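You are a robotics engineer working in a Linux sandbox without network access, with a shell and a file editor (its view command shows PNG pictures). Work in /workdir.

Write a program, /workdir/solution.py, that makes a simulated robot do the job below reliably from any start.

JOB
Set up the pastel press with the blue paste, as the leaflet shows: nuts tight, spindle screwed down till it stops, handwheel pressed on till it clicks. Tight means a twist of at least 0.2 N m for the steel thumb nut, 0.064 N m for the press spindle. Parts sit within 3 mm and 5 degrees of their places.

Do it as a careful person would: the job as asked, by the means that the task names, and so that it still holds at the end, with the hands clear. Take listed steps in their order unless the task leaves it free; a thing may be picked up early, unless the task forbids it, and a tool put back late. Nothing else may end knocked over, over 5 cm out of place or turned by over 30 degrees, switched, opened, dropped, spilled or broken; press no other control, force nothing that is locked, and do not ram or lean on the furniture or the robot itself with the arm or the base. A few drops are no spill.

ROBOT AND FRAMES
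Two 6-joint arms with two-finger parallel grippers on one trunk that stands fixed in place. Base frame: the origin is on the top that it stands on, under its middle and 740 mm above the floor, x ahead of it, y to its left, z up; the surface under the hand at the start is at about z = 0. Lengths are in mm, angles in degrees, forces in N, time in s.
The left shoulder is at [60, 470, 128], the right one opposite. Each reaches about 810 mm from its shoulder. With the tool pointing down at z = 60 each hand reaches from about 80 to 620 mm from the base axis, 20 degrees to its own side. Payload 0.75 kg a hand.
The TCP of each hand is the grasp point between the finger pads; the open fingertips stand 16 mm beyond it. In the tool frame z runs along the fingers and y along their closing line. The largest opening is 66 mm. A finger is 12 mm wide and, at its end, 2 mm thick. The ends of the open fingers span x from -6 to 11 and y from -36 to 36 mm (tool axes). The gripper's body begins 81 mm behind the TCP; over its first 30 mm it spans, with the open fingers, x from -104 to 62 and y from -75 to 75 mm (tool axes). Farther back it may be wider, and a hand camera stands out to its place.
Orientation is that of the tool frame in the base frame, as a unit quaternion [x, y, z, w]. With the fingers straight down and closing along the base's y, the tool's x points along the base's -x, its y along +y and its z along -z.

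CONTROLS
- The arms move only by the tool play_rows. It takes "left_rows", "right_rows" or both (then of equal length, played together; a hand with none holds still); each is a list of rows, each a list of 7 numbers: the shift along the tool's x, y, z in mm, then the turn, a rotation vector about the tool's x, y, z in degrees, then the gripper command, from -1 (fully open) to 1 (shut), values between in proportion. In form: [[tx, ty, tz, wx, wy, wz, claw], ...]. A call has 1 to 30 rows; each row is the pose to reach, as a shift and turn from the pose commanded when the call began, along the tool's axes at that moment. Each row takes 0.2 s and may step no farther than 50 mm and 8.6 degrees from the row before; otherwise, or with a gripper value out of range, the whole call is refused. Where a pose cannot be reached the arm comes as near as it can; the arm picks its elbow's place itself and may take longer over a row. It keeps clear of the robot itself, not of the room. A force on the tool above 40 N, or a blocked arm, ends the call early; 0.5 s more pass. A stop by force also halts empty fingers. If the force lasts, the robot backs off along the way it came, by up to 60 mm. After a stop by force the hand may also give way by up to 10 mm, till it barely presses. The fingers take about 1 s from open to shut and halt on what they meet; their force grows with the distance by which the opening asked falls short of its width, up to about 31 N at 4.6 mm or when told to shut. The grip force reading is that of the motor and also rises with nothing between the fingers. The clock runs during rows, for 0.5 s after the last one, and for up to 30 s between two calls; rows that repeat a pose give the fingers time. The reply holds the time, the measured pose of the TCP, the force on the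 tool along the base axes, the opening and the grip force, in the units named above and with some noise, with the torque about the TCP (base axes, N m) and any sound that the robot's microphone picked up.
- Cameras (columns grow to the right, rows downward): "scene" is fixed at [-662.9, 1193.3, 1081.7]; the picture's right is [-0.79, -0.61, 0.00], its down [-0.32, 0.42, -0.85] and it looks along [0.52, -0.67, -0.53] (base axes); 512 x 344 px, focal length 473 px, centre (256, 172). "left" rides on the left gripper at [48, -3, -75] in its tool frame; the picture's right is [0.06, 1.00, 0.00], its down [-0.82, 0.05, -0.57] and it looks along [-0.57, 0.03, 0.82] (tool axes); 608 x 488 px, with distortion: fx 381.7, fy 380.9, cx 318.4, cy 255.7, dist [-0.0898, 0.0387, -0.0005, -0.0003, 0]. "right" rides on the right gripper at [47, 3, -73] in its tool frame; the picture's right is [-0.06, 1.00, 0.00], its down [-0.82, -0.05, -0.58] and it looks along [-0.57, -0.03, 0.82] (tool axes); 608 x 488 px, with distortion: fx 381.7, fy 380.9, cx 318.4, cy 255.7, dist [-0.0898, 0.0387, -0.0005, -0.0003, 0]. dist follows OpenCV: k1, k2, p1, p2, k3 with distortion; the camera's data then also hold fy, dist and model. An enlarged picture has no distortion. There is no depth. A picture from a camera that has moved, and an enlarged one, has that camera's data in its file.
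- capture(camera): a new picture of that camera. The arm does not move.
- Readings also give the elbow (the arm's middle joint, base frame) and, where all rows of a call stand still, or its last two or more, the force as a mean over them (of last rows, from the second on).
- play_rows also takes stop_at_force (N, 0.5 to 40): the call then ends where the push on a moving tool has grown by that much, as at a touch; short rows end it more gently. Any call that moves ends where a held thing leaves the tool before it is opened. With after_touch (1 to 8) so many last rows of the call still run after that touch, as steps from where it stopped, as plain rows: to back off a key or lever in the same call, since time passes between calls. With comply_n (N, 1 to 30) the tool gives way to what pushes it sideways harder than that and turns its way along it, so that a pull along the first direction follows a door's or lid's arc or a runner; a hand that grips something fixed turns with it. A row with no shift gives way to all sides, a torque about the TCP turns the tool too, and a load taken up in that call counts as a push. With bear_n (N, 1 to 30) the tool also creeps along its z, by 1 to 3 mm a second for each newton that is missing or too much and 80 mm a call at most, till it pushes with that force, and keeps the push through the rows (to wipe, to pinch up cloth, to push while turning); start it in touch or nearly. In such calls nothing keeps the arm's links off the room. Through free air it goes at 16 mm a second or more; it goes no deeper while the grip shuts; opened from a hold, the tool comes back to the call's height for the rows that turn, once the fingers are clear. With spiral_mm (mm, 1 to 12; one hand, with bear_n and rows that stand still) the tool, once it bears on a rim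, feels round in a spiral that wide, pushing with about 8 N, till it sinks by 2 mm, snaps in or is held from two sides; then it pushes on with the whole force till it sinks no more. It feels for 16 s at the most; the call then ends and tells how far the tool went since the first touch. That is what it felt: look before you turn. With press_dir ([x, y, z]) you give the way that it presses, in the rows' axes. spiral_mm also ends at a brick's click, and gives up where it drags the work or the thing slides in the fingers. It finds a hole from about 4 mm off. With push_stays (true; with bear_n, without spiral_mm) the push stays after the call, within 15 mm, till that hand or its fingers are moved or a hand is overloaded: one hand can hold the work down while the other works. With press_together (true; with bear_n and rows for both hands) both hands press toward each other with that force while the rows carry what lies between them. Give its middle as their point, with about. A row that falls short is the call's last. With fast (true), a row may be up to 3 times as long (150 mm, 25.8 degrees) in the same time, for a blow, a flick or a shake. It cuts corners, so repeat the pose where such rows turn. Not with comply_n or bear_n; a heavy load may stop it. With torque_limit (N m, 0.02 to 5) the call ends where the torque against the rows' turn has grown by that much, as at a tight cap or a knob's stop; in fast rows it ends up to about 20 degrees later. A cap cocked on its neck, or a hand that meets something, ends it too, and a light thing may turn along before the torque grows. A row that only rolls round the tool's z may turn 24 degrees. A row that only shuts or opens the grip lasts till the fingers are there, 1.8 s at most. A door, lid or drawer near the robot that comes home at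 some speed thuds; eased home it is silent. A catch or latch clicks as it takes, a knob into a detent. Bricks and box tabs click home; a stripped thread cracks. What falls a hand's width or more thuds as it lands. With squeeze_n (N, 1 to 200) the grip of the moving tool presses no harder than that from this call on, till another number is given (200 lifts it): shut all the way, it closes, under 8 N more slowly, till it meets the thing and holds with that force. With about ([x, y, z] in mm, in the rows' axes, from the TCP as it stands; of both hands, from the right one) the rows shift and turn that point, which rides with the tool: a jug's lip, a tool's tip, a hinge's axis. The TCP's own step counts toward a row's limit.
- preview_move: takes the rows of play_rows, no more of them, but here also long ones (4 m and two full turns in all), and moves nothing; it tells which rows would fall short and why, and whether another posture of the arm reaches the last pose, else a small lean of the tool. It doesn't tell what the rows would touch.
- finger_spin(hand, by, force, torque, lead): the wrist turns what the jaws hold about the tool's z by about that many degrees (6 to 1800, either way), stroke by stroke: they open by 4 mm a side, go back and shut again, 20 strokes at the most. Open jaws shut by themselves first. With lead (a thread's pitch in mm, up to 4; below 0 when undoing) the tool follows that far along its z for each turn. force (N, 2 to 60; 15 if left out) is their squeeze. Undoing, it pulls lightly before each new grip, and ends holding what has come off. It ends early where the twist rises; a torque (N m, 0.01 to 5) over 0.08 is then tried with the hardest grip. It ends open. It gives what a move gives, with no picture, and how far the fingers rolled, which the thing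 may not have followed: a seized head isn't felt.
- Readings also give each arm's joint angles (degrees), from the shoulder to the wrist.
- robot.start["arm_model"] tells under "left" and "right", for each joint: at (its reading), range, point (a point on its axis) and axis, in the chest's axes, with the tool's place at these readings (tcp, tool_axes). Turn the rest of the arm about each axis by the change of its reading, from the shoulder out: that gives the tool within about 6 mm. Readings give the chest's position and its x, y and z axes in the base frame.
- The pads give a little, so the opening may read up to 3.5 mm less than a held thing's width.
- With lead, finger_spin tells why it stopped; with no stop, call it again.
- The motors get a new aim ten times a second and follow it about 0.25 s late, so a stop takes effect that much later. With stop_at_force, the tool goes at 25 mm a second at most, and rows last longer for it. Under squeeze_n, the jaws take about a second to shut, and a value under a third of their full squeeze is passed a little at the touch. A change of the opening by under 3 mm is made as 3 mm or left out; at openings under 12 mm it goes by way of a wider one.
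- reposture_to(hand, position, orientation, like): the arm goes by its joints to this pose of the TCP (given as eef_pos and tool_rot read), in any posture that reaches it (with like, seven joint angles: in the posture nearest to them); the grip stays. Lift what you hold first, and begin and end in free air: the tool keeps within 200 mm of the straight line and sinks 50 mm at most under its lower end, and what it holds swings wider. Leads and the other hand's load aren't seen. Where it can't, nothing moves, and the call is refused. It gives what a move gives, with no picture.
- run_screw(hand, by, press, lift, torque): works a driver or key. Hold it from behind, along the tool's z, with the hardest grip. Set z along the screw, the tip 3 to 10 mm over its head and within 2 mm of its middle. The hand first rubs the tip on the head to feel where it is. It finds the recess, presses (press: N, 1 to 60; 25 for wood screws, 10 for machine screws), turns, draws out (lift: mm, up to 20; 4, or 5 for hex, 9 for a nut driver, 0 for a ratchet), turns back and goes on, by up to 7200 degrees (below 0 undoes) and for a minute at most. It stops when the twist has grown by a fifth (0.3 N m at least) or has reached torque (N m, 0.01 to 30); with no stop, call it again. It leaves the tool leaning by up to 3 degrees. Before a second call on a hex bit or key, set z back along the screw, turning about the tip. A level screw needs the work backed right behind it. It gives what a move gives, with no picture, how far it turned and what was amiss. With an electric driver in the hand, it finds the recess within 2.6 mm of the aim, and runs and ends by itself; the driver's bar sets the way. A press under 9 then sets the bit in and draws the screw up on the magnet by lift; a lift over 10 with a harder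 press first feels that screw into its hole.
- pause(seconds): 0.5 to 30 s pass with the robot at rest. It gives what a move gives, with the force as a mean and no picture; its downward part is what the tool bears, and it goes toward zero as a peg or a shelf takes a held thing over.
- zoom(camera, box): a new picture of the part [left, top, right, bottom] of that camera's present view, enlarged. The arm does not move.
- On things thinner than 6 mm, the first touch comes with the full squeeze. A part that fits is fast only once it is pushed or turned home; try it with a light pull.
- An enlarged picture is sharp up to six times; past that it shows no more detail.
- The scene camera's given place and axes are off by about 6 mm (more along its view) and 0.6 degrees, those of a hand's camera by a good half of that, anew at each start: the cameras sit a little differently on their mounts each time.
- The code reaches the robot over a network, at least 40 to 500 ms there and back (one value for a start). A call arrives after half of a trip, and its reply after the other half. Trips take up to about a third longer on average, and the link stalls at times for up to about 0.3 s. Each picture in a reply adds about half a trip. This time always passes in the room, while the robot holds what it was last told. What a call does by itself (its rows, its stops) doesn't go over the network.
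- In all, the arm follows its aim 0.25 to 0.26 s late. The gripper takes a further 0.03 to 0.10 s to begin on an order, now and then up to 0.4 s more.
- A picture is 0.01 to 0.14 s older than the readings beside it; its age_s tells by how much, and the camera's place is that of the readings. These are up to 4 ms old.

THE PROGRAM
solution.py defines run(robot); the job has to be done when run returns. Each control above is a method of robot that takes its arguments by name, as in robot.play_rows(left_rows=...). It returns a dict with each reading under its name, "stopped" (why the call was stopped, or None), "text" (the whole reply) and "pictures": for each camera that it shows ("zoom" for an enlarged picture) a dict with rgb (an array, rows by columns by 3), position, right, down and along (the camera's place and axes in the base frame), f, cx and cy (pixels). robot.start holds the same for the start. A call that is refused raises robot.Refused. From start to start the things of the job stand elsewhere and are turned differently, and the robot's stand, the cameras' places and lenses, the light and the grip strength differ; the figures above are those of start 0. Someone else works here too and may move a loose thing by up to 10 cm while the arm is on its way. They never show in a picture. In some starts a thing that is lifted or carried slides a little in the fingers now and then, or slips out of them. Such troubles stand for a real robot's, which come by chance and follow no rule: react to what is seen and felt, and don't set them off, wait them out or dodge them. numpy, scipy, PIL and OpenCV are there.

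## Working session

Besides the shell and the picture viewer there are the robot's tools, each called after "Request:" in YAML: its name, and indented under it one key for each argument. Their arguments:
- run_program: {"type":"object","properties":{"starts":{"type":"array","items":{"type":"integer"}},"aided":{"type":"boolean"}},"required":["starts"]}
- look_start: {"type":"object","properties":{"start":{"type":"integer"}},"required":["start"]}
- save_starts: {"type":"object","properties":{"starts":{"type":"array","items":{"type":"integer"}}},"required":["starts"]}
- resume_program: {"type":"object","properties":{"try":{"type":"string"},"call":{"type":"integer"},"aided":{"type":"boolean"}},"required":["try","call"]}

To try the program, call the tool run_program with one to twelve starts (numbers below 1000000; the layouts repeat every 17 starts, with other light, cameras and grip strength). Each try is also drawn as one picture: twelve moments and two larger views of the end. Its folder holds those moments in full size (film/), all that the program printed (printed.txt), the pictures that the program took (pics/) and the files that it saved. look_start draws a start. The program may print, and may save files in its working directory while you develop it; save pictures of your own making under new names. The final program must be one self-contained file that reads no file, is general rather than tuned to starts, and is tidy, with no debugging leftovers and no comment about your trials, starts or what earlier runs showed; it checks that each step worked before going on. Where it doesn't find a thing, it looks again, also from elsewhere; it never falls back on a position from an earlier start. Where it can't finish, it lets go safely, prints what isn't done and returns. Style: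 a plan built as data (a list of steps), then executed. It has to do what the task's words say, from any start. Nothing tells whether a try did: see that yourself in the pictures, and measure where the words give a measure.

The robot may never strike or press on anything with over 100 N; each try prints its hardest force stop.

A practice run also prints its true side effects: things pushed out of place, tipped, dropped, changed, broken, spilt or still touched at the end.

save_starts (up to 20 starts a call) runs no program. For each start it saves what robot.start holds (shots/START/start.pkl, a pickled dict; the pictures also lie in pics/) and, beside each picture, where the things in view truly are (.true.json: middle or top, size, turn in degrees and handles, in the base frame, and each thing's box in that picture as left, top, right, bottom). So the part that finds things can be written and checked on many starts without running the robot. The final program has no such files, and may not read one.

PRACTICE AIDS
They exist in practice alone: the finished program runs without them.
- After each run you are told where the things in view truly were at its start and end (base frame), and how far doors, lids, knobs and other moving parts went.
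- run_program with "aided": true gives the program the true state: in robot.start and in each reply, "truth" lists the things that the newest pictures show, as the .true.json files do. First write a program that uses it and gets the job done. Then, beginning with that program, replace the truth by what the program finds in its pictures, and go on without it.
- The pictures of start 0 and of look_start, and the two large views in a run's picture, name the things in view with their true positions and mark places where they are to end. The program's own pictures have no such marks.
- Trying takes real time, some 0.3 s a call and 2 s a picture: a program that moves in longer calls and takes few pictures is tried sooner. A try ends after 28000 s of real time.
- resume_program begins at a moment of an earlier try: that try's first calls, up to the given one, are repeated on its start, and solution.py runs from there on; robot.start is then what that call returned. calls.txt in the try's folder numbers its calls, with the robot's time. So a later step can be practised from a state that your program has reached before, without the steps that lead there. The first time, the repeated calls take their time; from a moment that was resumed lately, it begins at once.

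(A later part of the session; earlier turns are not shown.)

```bash
cd /workdir && cat src/55_room.py src/60_eyes.py
```

```text
# ---------------------------------------------------------------- keeping clear

HAND = [Block(-17, 17, -76, 76, -101, -74), Block(-29, 29, -34, 34, -101, -73), Block(-38, 18, -20, 38, -135, -100),
        Block(-114, -60, -23, 23, -140, -96), Block(-60, -38, -14, 14, -125, -100), Block(28, 62, -12, 12, -100, -72),
        Drum(34, -230, -135)]
FOREARM, UPPER_ARM = Block(-26, 26, -38, 38, -20, 320), Block(-25, 85, -50, 50, 0, 325)
HAND_POINTS = hull(HAND)
FAR, LOOSE_HEIGHT = 40.0, 73.0
REST = vec(0, -25, 95, 0, 105, 0)


def finger_points(opening):
    return hull([Finger(opening, 1), Finger(opening, -1)])


def lowest(frames, cloud):
    """The height of the lowest point of a cloud that rides with a frame, or with each of many."""
    return (frames[..., 2, :3] @ cloud.T).min(-1) + frames[..., 2, 3]


def distances(things, points):
    """For each point, how far it is from the nearest of the things, up to twice FAR."""
    nearest = np.full(len(points), 2 * FAR)
    for thing in things:
        middles, halves, radii = map(np.array, zip(*(solid.bounds() for solid in thing.solids if solid.z1 > solid.z0)))
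        reach = halves + radii[:, None] + 2 * FAR
        x, y, z = thing.pose[:3, :3].T @ (points - thing.at).T
        low, high = (middles - reach).min(0), (middles + reach).max(0)
        near = np.flatnonzero((x > low[0]) & (x < high[0]) & (y > low[1]) & (y < high[1]) & (z < high[2]))
        x, y, z = (abs(axis[near] - middles[:, i, None]) - halves[:, i, None] for i, axis in enumerate((x, y, z)))
        nearest[near] = np.minimum(nearest[near], corner_distance(corner_distance(x, y) - radii[:, None], z).min(0))
    return nearest


def corner_distance(a, b):
    """The distance from a square corner, given how far a point lies outside each of its two faces."""
    return np.sqrt(np.maximum(a, 0) ** 2 + np.maximum(b, 0) ** 2) + np.minimum(np.maximum(a, b), 0)


class Cloud:
    """Points on a moving body, sorted into cells so that only those near something have to be looked at."""

    def __init__(self, points):
        cells, cell_of = np.unique(np.floor(points / 32), axis=0, return_inverse=True)
        self.points, self.middles, self.cell_of = points, cells * 32 + 16, cell_of.ravel()

    def distances(self, things, frames):
        """For each pose of the body, how far it is from the things, up to FAR."""
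        middles = self.middles @ frames[:, :3, :3].transpose(0, 2, 1) + frames[:, None, :3, 3]
        rough = distances(things, middles.reshape(-1, 3)).reshape(middles.shape[:2])
        frame, point = np.nonzero((rough - 28 < np.minimum(rough.min(1, keepdims=True) + 28, FAR))[:, self.cell_of])
        nearest = np.full(len(frames), FAR)
        points = np.einsum('pij,pj->pi', frames[frame, :3, :3], self.points[point]) + frames[frame, :3, 3]
        if len(points):
            np.minimum.at(nearest, frame, distances(things, points))
        return nearest


FOREARM_CLOUD = Cloud(FOREARM.hull())


def hand_with(points):
    """The hand, with the points of its fingers and of what they hold."""
    return Cloud(np.vstack([HAND_POINTS, points]))


class Room:
    """All that is known to stand in the arms' way, and ways round it."""

    def __init__(self, arms):
        self.arms = arms
        footing = [Drum(105, 0, 22), Drum(68, 0, 85), Drum(58, 0, 190), Block(-210, 0, -50, 50, 0, 50)]
        self.things = [Thing('arm base', shift(*at[:2], 0), 'fixed', footing) for at in SHOULDERS.values()]
        self.things += [Thing('mast foot', np.eye(4), 'fixed', [Drum(52, 0, 32), Drum(42, 0, 85)]),
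                        Thing('mast', shift(0, 0, 60) @ turn(0, -18, 0), 'fixed', [Drum(28, 0, 600)])]

    def all(self, kind, state=None):
        return [thing for thing in self.things if thing.kind == kind and state in (None, thing.state)]

    def gap_round(self, thing, ignoring=()):
        """How far a thing stands from all others."""
        others = [other for other in self.things if other.state != 'held' and other not in (thing, *ignoring)]
        return distances(others, apply(thing.pose, hull(thing.solids))).min()

    def has_space_for(self, thing):
        return self.gap_round(thing) > -2.5

    def obstacles(self, arm, ignoring=()):
        things = [thing for thing in self.things if thing.state != 'held' and thing not in ignoring]
        for other in self.arms:
            if other not in (arm, *ignoring):
                frames = other.model.frames(other.joints)[0]
                hand = [Block(-114, 62, -76, 76, -230, -72), Block(-28, 28, -62, 62, -72, 17)]
                things += [Thing('arm', frames[link], 'fixed', solids)
                           for link, solids in ((1, [UPPER_ARM]), (2, [FOREARM]), (5, hand))]
        return things

    def clearance(self, arm, path, hand, ignoring=()):
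        """For each posture, how far the forearm and the hand are from all things, and the hand's body from the table."""
        frames, things = arm.model.frames(path), self.obstacles(arm, ignoring)
        return np.min([hand.distances(things, frames[:, 5]), FOREARM_CLOUD.distances(things, frames[:, 2]),
                       lowest(frames[:, 5], HAND_POINTS)], 0)

    def route(self, arm, goal, margin):
        """Postures through which an arm can swing to a goal, keeping the margin wherever its two ends allow."""
        points = finger_points(max(arm.opening, (1 - arm.claw) * WIDE_OPEN / 2))
        hand = hand_with(np.vstack([points, apply(arm.hold, hull(arm.held.solids))]) if arm.held else points)
        floor = 0 if arm.held else LOOSE_HEIGHT + 10 - margin

        def room_at(postures):
            tools = arm.model.frames(postures)[:, 5]
            return tools[:, :3, 3], np.c_[self.clearance(arm, postures, hand), lowest(tools, hand.points) - floor]

        def shortfall(postures):
            places, room = room_at(postures)
            wanted = (end_room + 0.2 * norm(places[:, None] - end_places, axis=2, keepdims=True)).min(1)
            return np.maximum(np.minimum(wanted, margin) - 1 - room, 0).max(1)

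        ends = np.array([arm.joints, goal])
        end_places, end_room = room_at(ends)
        stops = waypoints(arm, ends)
        stops = np.vstack([ends, stops[shortfall(stops) < 4]])
        places = link_frames(stops)[:, 5, :3, 3]
        costs = 3 + norm(places[:, None] - places, axis=2) / 40 + norm(stops[:, None] - stops, axis=2) / 30
        known = np.zeros(costs.shape, bool)
        while True:
            lengths, previous = dijkstra(costs * np.where(known, 1, 1 + known.sum() / 40), indices=1,
                                         return_predecessors=True)
            if np.isinf(lengths[0]) or known.sum() > 800:
                raise Trouble(f'there is no clear way for the {arm.side} arm')
            path = [0]
            while path[-1] != 1:
                path.append(previous[path[-1]])
            legs = [leg for leg in zip(path, path[1:]) if not known[leg]]
            if not legs:
                log('route', path, known.sum() // 2, sum(costs[leg] for leg in zip(path, path[1:])), places[path, 2] + 128, end_room[:, 0])  #D
                return stops[path]
            for a, b in legs:
                lack = shortfall(np.linspace(stops[a], stops[b], 3 + int(swing_rows(stops[a], stops[b]) * 2.5))).max()
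                costs[a, b] = costs[b, a] = costs[a, b] + (2 * lack if lack < min(12, end_room[:, 0].min() + 3) else np.inf)
                known[a, b] = known[b, a] = True

    def travel(self, arm, goal, margin=28.0):
        """Swing an arm to a posture, round all that is in the way; more gently with a load."""
        stops = self.route(arm, goal, margin)
        path = [start + share * (end - start) for start, end in zip(stops, stops[1:])
                for share in eased(int(swing_rows(start, end) * (1.4 if arm.held else 1) + 3))]
        if not arm.sweep(np.array(path + [goal])):
            raise Trouble(f'the {arm.side} arm was stopped on its way')

    def park(self, but=None):
        for arm in self.arms:
            if arm is not but and abs(arm.joints - REST).max() > 8:
                self.travel(arm, REST)


def waypoints(arm, ends):
    """Postures with the tool beside and above where it is at the two ends of a route, and some high up."""
    sideways = [np.zeros(3)] + [turn(0, 0, yaw)[:3, 0] * far for yaw in range(0, 360, 45) for far in (80, 170)]
    shifts = np.array([shift(*offset + height * UP) for offset in sideways for height in (10, 50, 110, 180, 270)])
    high = [vec(waist, -15, 85, 0, 105, roll) for waist in np.linspace(*ends[:, 0], 3)
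            for roll in np.clip(np.linspace(*ends[:, 5], 3), -140, 140)]
    stops = np.vstack([arm.model.joints_for(shifts @ arm.model.tool(end)) for end in ends] + high)
    return stops[joint_room(stops) > 1]


def swing_rows(start, end):
    """How many rows at full speed a swing between two postures takes."""
    tools = link_frames(np.linspace(start, end, 5))[:, 5]
    cosines = ((tools[1:, :3, :3] * tools[:-1, :3, :3]).sum((1, 2)) - 1) / 2
    turned = np.degrees(np.arccos(min(cosines.min() + 1e-9, 1)))
    return 4 * max(norm(np.diff(tools[:, :3, 3], axis=0), axis=1).max() / 44, turned / 7.8)


# ---------------------------------------------------------------- finding things

DOWN = pose(np.diag([-1.0, 1.0, -1.0]))
SURVEY = [*(vec(waist, 12, 55, 0, 78, 160) for waist in (38, 56, 74)),
          *(vec(waist, -12, 82, 0, 80, 160) for waist in (96, 76, 57, 38, 19, -4))]
TABLE, TABLE_BACK, CELL = ((-130, 720), (-680, 620)), ((330, 660), (-400, 780)), 2.5


def own_side(arm, joints):
    """A posture of the right arm, mirrored for the left one."""
    return joints * arm.signs


def face_filter(face, yaw):
    """A filter that answers 1 where a face is all of its colour and what lies round it is not."""
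    reach = np.ceil((np.hypot(face.x, face.y) + face.radius + 12) / CELL)
    x, y = np.mgrid[-reach:reach + 1, -reach:reach + 1] * CELL
    local = abs(np.dstack([x, y]) @ turn(0, 0, yaw)[:2, :2]) - (face.x, face.y)
    outside = norm(np.maximum(local, 0), axis=-1) + np.minimum(local.max(-1), 0) - face.radius
    outside = np.maximum(outside, face.hole - np.hypot(x, y))
    within, around = outside <= 0, (outside > 1.5) & (outside < 10)
    return (within / within.sum() - around / around.sum()).astype(np.float32)


def likely_places(kinds, views, window):
    """For each kind, the places on the table whose colours suit it, best first, each with the filter's answer."""
    xs, ys = (low + CELL * np.arange(4 * int((high - low) / CELL / 4)) for low, high in window)
    sums = {kind: np.zeros((2, len(xs), len(ys)), np.float32) for kind in kinds}
    for view in views:
        for kind in sums:
            sums[kind] += view.from_above(FACES[kind].colour, xs, ys, FACES[kind].height)
    places = {kind: [] for kind in sums}
    for kind, (coloured, weight) in sums.items():
        face, shares = FACES[kind], coloured / (weight + 0.02)
        yaws = [0] if face.radius else range(0, 90 if face.x == face.y else 180, 6)
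        if face.colour == 'table':
            yaws, shares = np.arange(-30, 31, 1.5), ramp(shares, 0.7, 0.3)
        answers = np.array([cv2.filter2D(shares, -1, face_filter(face, yaw), borderType=cv2.BORDER_REPLICATE)
                            for yaw in yaws])
        best = answers.max(0)
        while len(places[kind]) < 20 and best.max() > 0.25:
            i, j = np.unravel_index(best.argmax(), best.shape)
            places[kind].append((standing(kind, xs[i], ys[j], yaws[answers[:, i, j].argmax()]), best[i, j]))
            cv2.circle(best, (int(j), int(i)), int((20 + 0.3 * max(face.x, face.y)) / CELL), 0, -1)
    return places


class Eyes:
    """Looks with the hands' cameras, and keeps the room and the calibration up to date."""

    def __init__(self, arms, room):
        self.arms, self.room = arms, room
        self.calibration = Calibration(arm.model for arm in arms)
        self.last_seen = {}
        self.chance = np.random.default_rng(0)

    @property
    def press(self):
        return self.calibration.things[0]

    def look(self, arm):
        view = arm.look()
        if arm.held:
            arm.held.pose = view.tool @ arm.hold
        view.robot = [thing for thing in self.room.obstacles(arm) if thing.kind == 'arm']
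        return view

    def look_from(self, arm, joints, margin=28.0):
        self.room.travel(arm, joints, margin)
        return self.look(arm)

    def blockers(self, view, but=None):
        """All that may hide something in a view, as solids with their pose in the camera's frame."""
        back = inv(view.camera)
        things = [thing for thing in self.room.things + view.robot if thing is not but and thing.kind != 'unseen']
        return [(view.fingers, inv(view.model.mount))] + [(thing.solids, back @ thing.pose) for thing in things]

    def measure(self, view, thing):
        """Fit a thing's outline where the view should show it."""
        return view.align(thing.solids, *self.calibration.expect(view, thing), self.blockers(view, thing))

    def sight(self, view, thing, least=0.6):
        """Measure a thing and learn from that. Tells whether it was there."""
        fit = self.measure(view, thing)
        log('sight', thing.kind, fit.score, fit.count, untwist(pose(thing.pose[:3, :3]) @ inv(thing.pose) @ view.camera @ fit.pose @ pose(thing.pose[:3, :3].T)))  #D
        show(view, thing.solids, fit.pose)  #D
        if fit.score >= least and fit.count >= 25:
            self.calibration.add(view, thing, fit)
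            return True
        return False

    def sight_fingers(self, view):
        """Learn how the camera sits on the hand. Tells whether the fingers were made out."""
        guess, doubt = self.calibration.expect(view, None)
        fit = max((view.align(view.fingers, shift(0, 0, depth) @ guess, doubt, []) for depth in range(-16, 17, 2)),
                  key=lambda fit: fit.score)
        if fit.score > 0.9:
            self.calibration.add(view, None, fit)
        return fit.score > 0.9

    def sight_held(self, view, arm):
        """Measure how a part lies in the fingers; it may have slid or swung between them. Tells how well it fits."""
        def fitted(hold, spread):
            effect = np.kron(np.eye(2), hold[:3, :3].T) @ frame_effect(shift(*PAD), hold[:3, 3])
            return view.align(arm.held.solids, inv(arm.model.mount) @ hold, effect * spread ** 2 @ effect.T, fingers)
        fingers = self.blockers(view)[:1]
        fit = fitted(arm.hold, vec(0.8, 0.4, 0.8, 0.1, 0.15, 0.1))
        slid = max((fitted(shift(*PAD + (0, 0, slip)) @ turn(0, swing, 0) @ shift(*-PAD) @ arm.hold,
                           vec(2, 0.4, 2, 0.2, 3, 0.2)) for slip in (0, 4, 8) for swing in (0, -6, 6)),
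                   key=lambda fit: fit.score)
        log('held', arm.held.kind, fit.score, fit.count, untwist(arm.model.mount @ fit.pose @ inv(arm.hold)), 'slid', slid.score, untwist(shift(*-PAD) @ arm.model.mount @ slid.pose @ inv(arm.hold) @ shift(*PAD)))  #D
        show(view, arm.held.solids, fit.pose)  #D
        fit = slid if slid.score > fit.score + 0.05 else fit
        if fit.score > 0.4:
            arm.hold = arm.model.mount @ fit.pose
        return fit.score

    def judge(self, thing, views):
        """How well a supposed thing fits the views that show it best; it is moved to where they put it."""
        def shown(view):
            place = inv(view.camera) @ thing.pose
            if not view.sees(apply(place, thing.solids[0].bounds()[:1]), []).all():
                return 0
            return len(view.outline(thing.solids, place, self.blockers(view, thing))[0])
        nearest = sorted(views, key=lambda view: norm(view.camera[:3, 3] - thing.at))[:16]
        doubt = vec(2.5, 2.5, 0.4, 0.1, 0.1, 0 if is_round(thing) else 3)
        scores, moves = [], []
        for view in sorted(nearest, key=shown)[-4:]:
            guess = inv(view.camera) @ thing.pose
            fit = view.align(thing.solids, guess, np.diag(doubt ** 2), self.blockers(view, thing))
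            if fit.count >= 20:
                scores.append(fit.score)
                moves.append(untwist(inv(guess) @ fit.pose))
        if not scores:
            return 0.0
        move = np.median(moves, 0)
        thing.pose = thing.pose @ twist(move * (doubt > 0.5))
        return np.mean(scores * ramp(norm((moves - move)[:, :2], axis=1), 6, 2))

    def find(self, kinds, views, window=TABLE):
        """Look through the views for things of these kinds; those that are found are added to the room."""
        rated = []
        for kind, places in likely_places(kinds, views, window).items():
            places = [(thing, answer) for thing, answer in places if self.room.has_space_for(thing)]
            rated += [(self.judge(thing, views), answer, thing)
                      for thing, answer in places[:3 + kinds.count(kind)] if answer > 0.5 * places[0][1]]
        wanted, found = list(kinds), []
        log('rated', [(t.kind, round(float(sc), 2), round(float(an), 2), t.at[:2].round().tolist()) for sc, an, t in rated])  #D
        for score, answer, thing in sorted(rated, key=lambda entry: -entry[0] - entry[1]):
            if thing.kind in wanted and score > 0.52 and self.room.has_space_for(thing):
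                wanted.remove(thing.kind)
                found.append(thing)
                self.room.things.append(thing)
        return found

    def viewpoints(self, arm, target, distance):
        """Postures from which the camera sees a point clear of the fingers."""
        eye = arm.model.mount[:3, 3] + distance * turn(0, -17, 0)[:3, 2]
        outward = shift(*target) @ turn(0, 0, heading(target - SHOULDERS[arm.side]))
        joints = arm.model.joints_for([outward @ turn(side, -lean, 0) @ turn(0, 0, roll) @ DOWN @ shift(*-eye)
                                       for lean in (0, 20, 40, 55) for side in (-20, 0, 20)
                                       for roll in range(-150, 151, 30)])
        return joints[joint_room(joints) > 3]

    def spot_press(self, view):
        """Fit the press to a view without trusting the camera's pose."""
        count, labels, stats, _ = cv2.connectedComponentsWithStats((view.colours['green'] > 0.5).astype(np.uint8))
        fits, doubt = [], np.diag(vec(14, 14, 10, 2.5, 2.5, 2.5) ** 2)
        for label in 1 + np.argsort(-stats[1:, cv2.CC_STAT_AREA])[:2]:
            ground = view.on_level(np.argwhere(labels == label)[::5, ::-1], 25)
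            (x, y), sides, _ = cv2.minAreaRect(ground[:, :2].astype(np.float32))
            if 110 < min(sides) and max(sides) < 290:
                fits += [view.align(SHAPES['press'], inv(view.camera) @ flat(x, y, yaw) @ shift(20, 0, 0), doubt,
                                    self.blockers(view)[:1]) for yaw in range(-15, 16, 5)]
        fit = max(fits, key=lambda fit: fit.score, default=None)
        if fit is None or fit.score < 0.72 or fit.count < 100:
            return False
        if not self.calibration.things:
            seen = view.camera @ fit.pose
            self.calibration.things.append(Thing('press', flat(*seen[:2, 3], heading(seen[:, 0])), 'fixed'))
            self.room.things.append(self.press)
        self.calibration.add(view, self.press, fit)
        return True

    def calibrate(self, arm):
        """Look at the press from those postures that tell most about the arm's errors."""
        options = np.vstack([self.viewpoints(arm, apply(self.press.pose, (-10, 0, 60)), d) for d in (290, 350)])
        options = options[self.room.clearance(arm, options, hand_with(finger_points(WIDE_OPEN))) > 38]
        views = []
        for _ in range(6):
            def worth(joints):
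                effect = self.calibration.predict(arm.model, joints, self.press)[1] / Calibration.SCATTER[:, None]
                news = np.linalg.slogdet(np.eye(6) + effect @ self.calibration.covariance @ effect.T)[1]
                return news / (25 + swing_rows(here, joints))
            here = arm.joints
            views.append(self.look_from(arm, max(options, key=worth), 35))
            if not self.sight(views[-1], self.press):
                self.spot_press(views[-1])
        return views

    def survey(self, kinds):
        """Look over the whole table with both hands, and calibrate them on the way."""
        unseen = Thing('unseen', np.eye(4), 'fixed', [Block(-200, 900, -900, 900, 0, 185),
                                                      Block(430, 900, -250, 900, 0, 268), Block(700, 900, -900, 900, 0, 900)])
        self.room.things.append(unseen)
        self.room.travel(self.arms[1], REST, 35)
        all_views = []
        for arm in self.arms:
            views = [self.look_from(arm, own_side(arm, joints), 35) for joints in SURVEY]
            any(self.sight_fingers(view) for view in views)
            for view in views:
                self.spot_press(view)
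            all_views += views + (self.calibrate(arm) if self.calibration.things else [])
            self.room.travel(arm, REST, 35)
        if {s.model for s in self.calibration.sightings if s.thing} != {arm.model for arm in self.arms}:
            raise Trouble('the press was not seen')
        self.room.things.remove(unseen)
        for leaflet, _ in likely_places(['leaflet'], all_views, TABLE_BACK)['leaflet'][:1]:
            self.room.things.append(leaflet)
        self.room.things.append(Thing('wall', self.press.pose, 'fixed', [Block(425, 900, -900, 900, 0, 900)]))
        self.find(kinds, all_views)

    def lose(self, thing):
        """Note that a thing is no longer where it was."""
        self.calibration.forget(thing)
        self.room.things.remove(thing)
        self.last_seen[thing.kind], thing.state = thing.at * (1, 1, 0), 'lost'

    def look_at(self, spot, distance):
        """A view of a spot, from a posture that is soon reached but not always the same one; None if there is none."""
        for arm in sorted(self.arms, key=lambda arm: norm(spot - SHOULDERS[arm.side]) + 0.3 * norm(spot - arm.tool[:3, 3])):
            options = self.viewpoints(arm, spot, distance)
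            options = options[self.room.clearance(arm, options, hand_with(finger_points(WIDE_OPEN)), self.arms) > 30]
            if len(options):
                here = arm.joints
                self.room.park(but=arm)
                arm.set_jaws(WIDE_OPEN)
                return self.look_from(arm, min(options, key=lambda j: swing_rows(here, j) + self.chance.uniform(0, 12)))
        return None

    def search(self, kind):
        """Look for a thing round where it was last seen, and from there on all over the table."""
        near = self.last_seen.get(kind, self.press.at)
        grid = [vec(x, y, 0) for x in np.arange(TABLE[0][0] + 110, TABLE[0][1], 200)
                for y in np.arange(TABLE[1][0] + 100, TABLE[1][1], 220)]
        views = []
        for spot in [near, near] + sorted(grid, key=lambda spot: norm(spot - near)):
            view = self.look_at(spot, 330)
            views = views[-3:] + [view] * (view is not None)
            if len(views) > 1 and view and self.find([kind], views, np.add.outer(spot[:2], (-240, 240))):
                return
        raise Trouble(f'no {kind} is to be seen')
```

```bash
cd /workdir && cat src/65_plan.py src/70_reach.py src/80_work.py
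```

```text
# ---------------------------------------------------------------- the plan

# seat: the pose in which the part ends, in the press's frame; onto: the thing that centres it there. Counted from
# the seat, the hand leads the part from entry to release. actions: the methods of Fitter that do the step.
Step = namedtuple('Step', 'title kind onto seat entry release actions', defaults=[(0, 0, 0), ('deliver',)])
PLAN = [
    Step('slide the catch tray under the bridge', 'tray', 'press', shift(-25.5, 0, 8),
         entry=(-78, 0, 3), release=(-46, 0, 0), actions=('deliver', 'slide_home')),
    Step('set the die in the bridge', 'die', 'press', shift(0, 0, 38), entry=(0, 0, 12)),
    Step('set the barrel on the die', 'barrel', 'die', shift(0, 0, 58), entry=(0, 0, 12)),
    Step('put the blue paste in the barrel', 'slug', 'barrel', shift(0, 0, 70), entry=(0, 0, 58), release=(0, 0, 28)),
    Step('set the piston on the paste', 'piston', 'barrel', shift(0, 0, 116), entry=(0, 0, 12)),
    Step('set the yoke on the posts', 'yoke', 'press', flat(0, 0, 90, SHOULDER_Z), entry=(0, 0, 28)),
    Step('tighten the right thumb nut', 'nut', 'press', shift(0, -POST_Y, 170),
         entry=(0, 0, 14), release=(0, 0, 7.7), actions=('deliver', 'screw_down')),
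    Step('tighten the left thumb nut', 'nut', 'press', shift(0, POST_Y, 170),
         entry=(0, 0, 14), release=(0, 0, 7.7), actions=('deliver', 'screw_down')),
    Step('screw the spindle down till it stops', 'spindle', 'yoke', shift(0, 0, 149),
         entry=(0, 0, 29), release=(0, 0, 10.5), actions=('deliver', 'screw_down')),
    Step('press the handwheel on till it clicks', 'handwheel', 'spindle', shift(0, 0, 210),
         entry=(0, 0, 12), release=(0, 0, 1.5), actions=('deliver', 'press_home')),
]

# width: between the pads. tips: their height above the part's foot. squeeze: in N.
Grip = namedtuple('Grip', 'width tips squeeze', defaults=(200,))
GRIPS = {
    'tray': Grip(50, 3),
    'die': Grip(39.5, 22.5),
    'barrel': Grip(50, 48),
    'slug': Grip(38, 32, squeeze=6),
    'piston': Grip(22, 20),
    'yoke': Grip(34, 3),
    'nut': Grip(26.5, 3.5),
    'spindle': Grip(27.5, 45),
    'handwheel': Grip(57, 3.5),
}

# tight: the least twist in N m. aim: the twist to try for, which leaves a margin.
Thread = namedtuple('Thread', 'pitch tight aim')
THREADS = {'nut': Thread(1.25, 0.2, 0.3), 'spindle': Thread(1.75, 0.064, 0.16)}


# ---------------------------------------------------------------- choosing hand and grip

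PAD, FINGERTIP = vec(1, 0, 10), vec(3.7, 0, 16.3)
LEANS = (0, 10, -10, 20, -20, 32, -32, 45, -45, 58, -58)
Way = namedtuple('Way', 'cost place', defaults=(np.inf, None))
Move = namedtuple('Move', 'cost arm hold start end', defaults=(np.inf, None, None, None, None))
Stroke = namedtuple('Stroke', 'cost arm grasp angle', defaults=(np.inf, None, None, 0))


def holds(kind, along=0.0):
    """The ways to hold a part so far along it, each as a cost and the part's pose in the tool's frame."""
    for lean in LEANS:
        tool = shift(along, 0, 0) @ turn(0, lean, 0) @ DOWN @ shift(*-PAD)
        yield 0.5 * abs(lean), inv(raised(tool, GRIPS[kind].tips - lowest(tool, finger_points(0))))


def alike(thing, place):
    """All the poses in which a thing fills the same space as at the given one."""
    return np.array([place @ turn(0, 0, yaw) for yaw in range(0, 360, 12 if is_round(thing) else 180)])


def approach_opening(kind):
    return min(GRIPS[kind].width + 16, WIDE_OPEN)


def release_opening(kind):
    return GRIPS[kind].width + 9


class Planner:
    """Chooses the hand, the hold and the turn of a part with which both ends of a move are within easy reach."""

    def __init__(self, room):
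        self.room = room

    def easiest(self, arm, thing, places, paths, fingers):
        """The best of several poses of a thing, given for each the poses that the tool has to pass."""
        joints = arm.model.joints_for(np.stack(paths, 1))
        slack = joint_room(joints).min(1)
        costs = 40 * ramp(slack, 16, 0) ** 2 + abs(joints[:, 0, 3:] - (0, 75, 0)) @ (0.04, 0.04, 0.01)
        costs[(slack < 2) | (np.ptp(joints, axis=1).max(1) > 70) | (lowest(paths[0], fingers) < 1.5)] = np.inf
        best, hand = Way(), hand_with(fingers)
        for index in np.argsort(costs):
            if costs[index] >= best.cost:
                break
            gap = self.room.clearance(arm, joints[index], hand, (thing, *self.room.arms)).min()
            cost = costs[index] + 70 * ramp(gap, 18, 0) ** 2
            if gap > 2 and cost < best.cost:
                best = Way(cost, places[index])
        return best

    def on_table(self, arm, thing, hold, place):
        """The easiest way to take a thing from a place, or to leave it there."""
        places = alike(thing, place)
        tools = places @ inv(hold)
        paths = [raised(tools, up) @ shift(0, 0, -back) for up, back in ((0, 0), (20, 0), (50, 0), (25, 45), (0, 90))]
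        return self.easiest(arm, thing, places, paths, finger_points(approach_opening(thing.kind)))

    def on_press(self, arm, thing, hold, step):
        """The easiest way to lead a part to its seat."""
        press = self.room.all('press')[0].pose
        places = alike(thing, press @ step.seat)
        paths = [shift(*press[:3, :3] @ offset) @ places @ inv(hold)
                 for offset in (step.release, np.add(step.release, step.entry) / 2, step.entry + 20 * UP)]
        fingers = finger_points(release_opening(thing.kind))
        return self.easiest(arm, thing, places, paths + [paths[0] @ shift(0, 0, -35)], fingers[fingers[:, 2] < 5])

    def best_move(self, thing, finish, choice, limit=np.inf):
        """The best move of a thing, with a choice of holds, to where finish(arm, thing, hold) finds a way."""
        best = Move(limit)
        for cost, hold in choice:
            for arm in self.room.arms:
                end = finish(arm, thing, hold) if cost < best.cost else Way()
                begin = self.on_table(arm, thing, hold, thing.pose) if cost + end.cost < best.cost else Way()
                if cost + begin.cost + end.cost < best.cost:
                    best = Move(cost + begin.cost + end.cost, arm, hold, begin.place, end.place)
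        return best

    def best_stroke(self, thing, step):
        """The arm, first grasp and angle of the strokes that screw a part down soonest."""
        best, fingers = Stroke(), finger_points(approach_opening(thing.kind))
        hand = hand_with(fingers[fingers[:, 2] < 5])
        for cost, hold in holds(thing.kind):
            grasps = np.array([turn(0, 0, -yaw) @ inv(hold) for yaw in range(0, 720, 10)])
            for arm in self.room.arms * (cost < best.cost):
                low, high = (arm.model.joints_for(raised(thing.pose, up) @ grasps)
                             for up in (step.seat[2, 3] - thing.at[2], 22))
                free = (joint_room(low) > 8) & (joint_room(high) > 3)
                free[free] = self.room.clearance(arm, low[free], hand, (thing, *self.room.arms)) > 5
                length = 0
                for i in range(1, len(grasps)):
                    length = length + 1 if free[i - 1:i + 1].all() and abs(low[i] - low[i - 1]).max() < 25 else 0
                    if length >= 5 and cost + 400 / length < best.cost:
                        best = Stroke(cost + 400 / length, arm, grasps[i - length], 10 * length)
        return best

    def best_push(self, thing):
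        """The arm and grasp with which the shut fingers bear most squarely on top of a part."""
        moves = []
        for lean in LEANS[:7]:
            hold = inv(shift(0, 0, thing.top - thing.at[2]) @ turn(0, lean, 0) @ DOWN @ shift(*-FINGERTIP))
            places = alike(thing, thing.pose)
            for arm in self.room.arms:
                way = self.easiest(arm, thing, places, [raised(places, up) @ inv(hold) for up in (0, 30)],
                                   finger_points(0))
                moves.append(Move(abs(lean) + way.cost + norm(arm.tool[:3, 3] - thing.at) / 60, arm, hold, way.place))
        return min(moves, key=lambda move: move.cost)


# ---------------------------------------------------------------- doing the work

ATTEMPTS = 8


class Fitter:
    """Carries out the steps of the plan."""

    def __init__(self, robot):
        readings = dict(robot.start)
        self.arms = [Arm(side, robot, readings) for side in ('left', 'right')]
        self.room = Room(self.arms)
        self.eyes = Eyes(self.arms, self.room)
        self.planner = Planner(self.room)
        self.part = None

    def carry_out(self, step):
        """Do a step's actions in turn. One that fails is tried again, and so are all if the part is off the press."""
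        done, self.part = 0, None
        for _ in range(ATTEMPTS):
            try:
                for action in step.actions[done:]:
                    log('ACTION', action, step.kind, self.arms[0].readings['clock'])  #D
                    getattr(self, action)(step)
                    done += 1
                return
            except Trouble as trouble:
                log('TROUBLE', trouble)  #D
                print(f'While trying to {step.title}: {trouble}.')
                self.back_off()
                done = done if self.part and self.part.state == 'fitted' else 0
        raise Trouble(f'it was not possible to {step.title}')

    def back_off(self):
        """After trouble: note what has been dropped, and lift each working hand clear."""
        for arm in self.arms:
            if arm.held and not arm.has_load():
                arm.held.pose = arm.tool @ arm.hold
                self.eyes.lose(arm.held)
                arm.held = None
            if not arm.held and arm.claw == 1:
                arm.jaws(arm.opening + 10)
            if abs(arm.joints - REST).max() > 8:
                arm.sweep(np.linspace(arm.joints, arm.model.joints_for(arm.run_up(arm.tool)), 6)[1:])

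    # ---- handling

    def confirm(self, arm, thing):
        """Look at a thing again and learn where just it is."""
        if not self.eyes.sight(self.eyes.look(arm), thing, 0.5):
            self.eyes.lose(thing)
            raise Trouble(f'the {thing.kind} is not where it was')

    def reach(self, arm, thing, grasp):
        """Bring the open fingers round a thing, looking at it on the way; grasp is the tool's pose in its frame."""
        points = hull(thing.solids)
        widest = apply(thing.pose, points[abs(apply(inv(grasp), points)[:, 1]) > GRIPS[thing.kind].width / 2 - 3])
        above = widest[:, 2].max() - lowest(thing.pose @ grasp, finger_points(0)) + 5
        self.room.park(but=arm)
        arm.set_jaws(approach_opening(thing.kind))
        self.room.travel(arm, arm.model.joints_for(arm.drawn_back(thing.pose @ grasp, 90)))
        self.confirm(arm, thing)
        arm.come_down_to(raised(thing.pose @ grasp, above))
        self.confirm(arm, thing)
        arm.settle(apply(raised(thing.pose @ grasp, above), PAD), PAD, 1.0)
        if arm.lower((thing.pose @ grasp)[2, 3]) > 3.5:
            raise Trouble(f'the fingers do not get round the {thing.kind}')

    def grip(self, move, thing):
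        """Take hold of a thing as a move asks."""
        arm, grip, grasp = move.arm, GRIPS[thing.kind], inv(thing.pose) @ move.start @ inv(move.hold)
        log('GRIP', thing.kind, arm.side, 'cost', move.cost, 'lean', 180 - tilt(move.hold), thing.at)  #D
        self.reach(arm, thing, grasp)
        miss = apply(inv(arm.tool) @ thing.pose @ grasp, PAD) - PAD
        arm.jaws(0, squeeze_n=grip.squeeze)
        log('gripped', miss, arm.opening, arm.reading('finger_force'), arm.reading('force'))  #D
        if abs(arm.opening + 1 - grip.width) > 3:
            raise Trouble(f'the {thing.kind} was not gripped')
        self.eyes.calibration.forget(thing)
        arm.held, arm.hold, thing.state = thing, shift(*miss * (1, 0, 1)) @ move.hold, 'held'

    def let_go(self, arm, thing):
        """Open the fingers and draw them back."""
        arm.held = None
        arm.jaws(max(release_opening(thing.kind), arm.opening))
        arm.line(arm.drawn_back(arm.tool, 45), step=8)

    def check(self, arm, thing):
        """See that a part is where it was meant to be left."""
        view = self.eyes.look(arm)
        guess, doubt = inv(view.camera) @ thing.pose, vec(1.5, 1.5, 2, 1, 1, 0 if is_round(thing) else 2)
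        fit = view.align(thing.solids, guess, np.diag(doubt ** 2), self.eyes.blockers(view, thing))
        miss = untwist(inv(guess) @ fit.pose)
        log('check', thing.kind, fit.score, fit.count, miss); show(view, thing.solids, fit.pose); log(None, thing, self.eyes.press)  #D
        if fit.count < 25:
            top = view.project(apply(inv(view.camera), [[(*thing.at[:2], thing.top)]]))
            if sample(view.colours[FACES[thing.kind].colour], top).mean() > 0.5:
                return
        elif fit.score > 0.45 and norm(miss[:3]) < 3 and norm(miss[3:]) < 4:
            self.eyes.calibration.add(view, thing, fit)
            return
        raise Trouble(f'the {thing.kind} does not sit as it should')

    # ---- the actions that the plan names

    def deliver(self, step):
        """Bring the step's part to the press and leave it at its release."""
        arm = next((arm for arm in self.arms if arm.held), None) or self.fetch(step)
        self.part, press = arm.held, self.eyes.press
        seat = self.hover(arm, step)
        release = shift(*press.pose[:3, :3] @ step.release) @ seat
        if step.entry[:2] != step.release[:2]:
            arm.line(raised(release, step.entry[2] + 3) @ inv(arm.hold), step=6)
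        gap = arm.lower((release @ inv(arm.hold))[2, 3])
        log('lowered', gap, untwist(arm.tool @ arm.hold @ inv(release) @ shift(*release[:3, 3])) - np.r_[release[:3, 3], 0, 0, 0])  #D
        if gap > 3:
            arm.line(raised(arm.tool, step.entry[2] - step.release[2]), step=5)
            raise Trouble(f'the {step.kind} does not go in')
        self.part.pose, self.part.state = release if step.actions[1:] else seat, 'fitted'
        self.let_go(arm, self.part)
        self.check(arm, self.part)

    def fetch(self, step):
        """Pick up a part for a step, so that it can be led to its seat. Gives the arm that holds it."""
        if not self.room.all(step.kind, 'loose'):
            self.eyes.search(step.kind)
        finish = partial(self.planner.on_press, step=step)
        move, thing = min(((self.planner.best_move(thing, finish, holds(step.kind)), thing)
                           for thing in self.room.all(step.kind, 'loose')), key=lambda entry: entry[0].cost)
        if move.arm is None:
            raise Trouble(f'the {step.kind} is out of reach')
        self.grip(move, thing)
        move.arm.line(raised(move.arm.tool, 35), step=10)
        return move.arm

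    def hover(self, arm, step):
        """Carry the held part to just above its entry. Gives its pose in the seat."""
        press, base = self.eyes.press, self.room.all(step.onto)[0]
        way = self.planner.on_press(arm, arm.held, arm.hold, step)
        if way.place is None:
            raise Trouble(f'the {step.kind} cannot be fitted as it is held')
        seat = inv(press.pose) @ way.place
        above = shift(*step.entry + 3 * UP) @ seat
        self.room.travel(arm, arm.model.joints_for(arm.run_up(press.pose @ above @ inv(arm.hold))))
        for _ in range(5):
            view = self.eyes.look(arm)
            self.eyes.sight_held(view, arm)
            for thing in dict.fromkeys([press, base]):
                self.eyes.sight(view, thing)
            centred = pose(press.pose[:3, :3], base.at * (1, 1, 0))
            miss = untwist(inv(centred @ above) @ arm.tool @ arm.hold)
            log('hover', miss); log(None, Thing(step.kind, arm.tool @ arm.hold), press)  #D
            if norm(miss[:2]) < 0.9 and -2.5 < miss[2] < 6 and norm(miss[3:]) < 1.2:
                return centred @ seat
            if norm(miss[:3]) > 5 or norm(miss[3:]) > 0.8:
                arm.come_down_to(centred @ above @ inv(arm.hold))
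            arm.settle((centred @ above)[:3, 3], arm.hold[:3, 3], 0.5)
        raise Trouble(f'the {step.kind} cannot be lined up')

    def slide_home(self, step):
        """Take the part by its outer end and slide it along the press's plate, up to its stop."""
        part, press = self.part, self.eyes.press
        move = self.planner.best_move(part, partial(self.planner.on_table, place=raised(press.pose @ step.seat, 1.5)),
                                      [*holds(step.kind, 44), *holds(step.kind, -44)])
        if move.arm is None:
            raise Trouble(f'the end of the {step.kind} is out of reach')
        arm, seat, forward = move.arm, inv(press.pose) @ move.end, press.pose[:3, 0]
        self.grip(move, part)
        arm.line(press.pose @ shift(-3, 0, 0) @ seat @ inv(arm.hold), step=6)
        free = arm.reading('force') @ forward
        for _ in range(6):
            log('   slide', (inv(press.pose) @ arm.tool @ arm.hold - seat)[:3, 3], arm.reading('force'))  #D
            if arm.reading('force') @ forward < free - 5 or not arm.glide(2.5 * forward):
                break
        part.pose, part.state = press.pose @ step.seat, 'fitted'
        self.let_go(arm, part)
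        self.check(arm, part)

    def screw_down(self, step):
        """Turn the part stroke by stroke till its twist rises, the last turn slowly, and then make it tight."""
        part, thread = self.part, THREADS[step.kind]
        stroke = self.planner.best_stroke(part, step)
        if stroke.arm is None:
            raise Trouble(f'no hand can turn the {step.kind}')
        log('STROKE', stroke.arm.side, stroke.angle, 180 - tilt(stroke.grasp))  #D
        self.reach(stroke.arm, part, stroke.grasp)
        self.eyes.calibration.forget(part)
        left = 360 * (part.at[2] - step.seat[2, 3]) / thread.pitch
        while True:
            angle, pace = (min(stroke.angle, left - 140), 22) if left > 200 else (min(stroke.angle, 150), 6)
            if self.turn_once(stroke, angle, np.clip(left, 0, angle) * thread.pitch / 360, pace, 0.1):
                break
            left -= angle
            if left < -540:
                raise Trouble(f'the {step.kind} turns without getting tight')
        log('run down, left', left)  #D
        if not any(self.turn_once(stroke, 45, 0, 3, torque) for torque in np.linspace(thread.aim, 1.1 * thread.tight, 4)):
            raise Trouble(f'the {step.kind} is not tight yet')
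        part.pose = raised(part.pose, step.seat[2, 3] - part.at[2])
        self.let_go(stroke.arm, part)
        self.check(stroke.arm, part)

    def turn_once(self, stroke, angle, sink, pace, torque):
        """Grip the part, turn it, let go and turn back. Tells whether its twist rose to the torque."""
        arm, part, start = stroke.arm, self.part, self.part.pose @ stroke.grasp
        arm.lower(start[2, 3] + 1)
        arm.set_jaws(0)
        arm.swivel(start, part.at, angle, sink, pace, torque_limit=float(torque), squeeze_n=200)
        stop, gripped = arm.readings['stopped'] or '', abs(arm.opening + 1 - GRIPS[part.kind].width) < 3
        turned = (heading(start[:, 1]) - heading(arm.tool[:, 1]) + 10) % 360 - 10 if stop else angle
        log('   turn', angle, turned, torque, arm.opening, arm.reading('wrist_torque'), arm.reading('force'), apply(arm.tool, PAD * (0, 0, 1)) - apply(start, PAD * (0, 0, 1)))  #D
        part.pose = raised(part.pose, -sink * turned / angle)
        arm.set_jaws(GRIPS[part.kind].width + 12)
        if stop:
            arm.play([arm.command])
            arm.anchor()
        if not gripped or stop and 'torque' not in stop:
            raise Trouble(f'the fingers came off the {part.kind}')
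        arm.swivel(screwed(part.pose @ stroke.grasp, part.at, turned, 0), part.at, -turned, 0, 22)
        return bool(stop)

    def press_home(self, step):
        """Bear on the middle of the part with the shut fingers till it is heard to snap."""
        part, move = self.part, self.planner.best_push(self.part)
        if move.start is None:
            raise Trouble(f'no hand can press on the {step.kind}')
        arm, touch = move.arm, move.start @ inv(move.hold)
        log('PUSH', arm.side, move.cost, 180 - tilt(touch))  #D
        self.room.park(but=arm)
        self.room.travel(arm, arm.model.joints_for(arm.run_up(raised(touch, 8))))
        arm.jaws(0, squeeze_n=200)
        arm.come_down_to(raised(touch, 6))
        arm.settle(apply(raised(touch, 6), FINGERTIP), FINGERTIP, 1.0)
        for _ in range(16):
            if not arm.glide(-5 * UP) or 'snap' in arm.readings['text'] or norm(arm.reading('force')) > 36:
                break
            log('   push', arm.tool[:3, 3] - touch[:3, 3], arm.reading('force'))  #D
        clicked = 'snap' in arm.readings['text']
        arm.line(arm.run_up(touch), step=6)
        if not clicked:
            raise Trouble(f'the {step.kind} did not click')
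        self.eyes.calibration.forget(part)
        part.pose = raised(part.pose, step.seat[2, 3] - part.at[2])
        arm.jaws(WIDE_OPEN)
        self.check(arm, part)


def run(robot):
    fitter, to_do = Fitter(robot), list(PLAN)
    try:
        fitter.eyes.survey(['holder'] + [step.kind for step in PLAN])
        while to_do:
            fitter.carry_out(to_do[0])
            print(f'Done: {to_do.pop(0).title}.')
    except (Trouble, robot.Refused) as trouble:
        print(f'Stopped because {trouble}. Not done: {"; ".join(step.title for step in to_do)}.')
    fitter.room.park()
```

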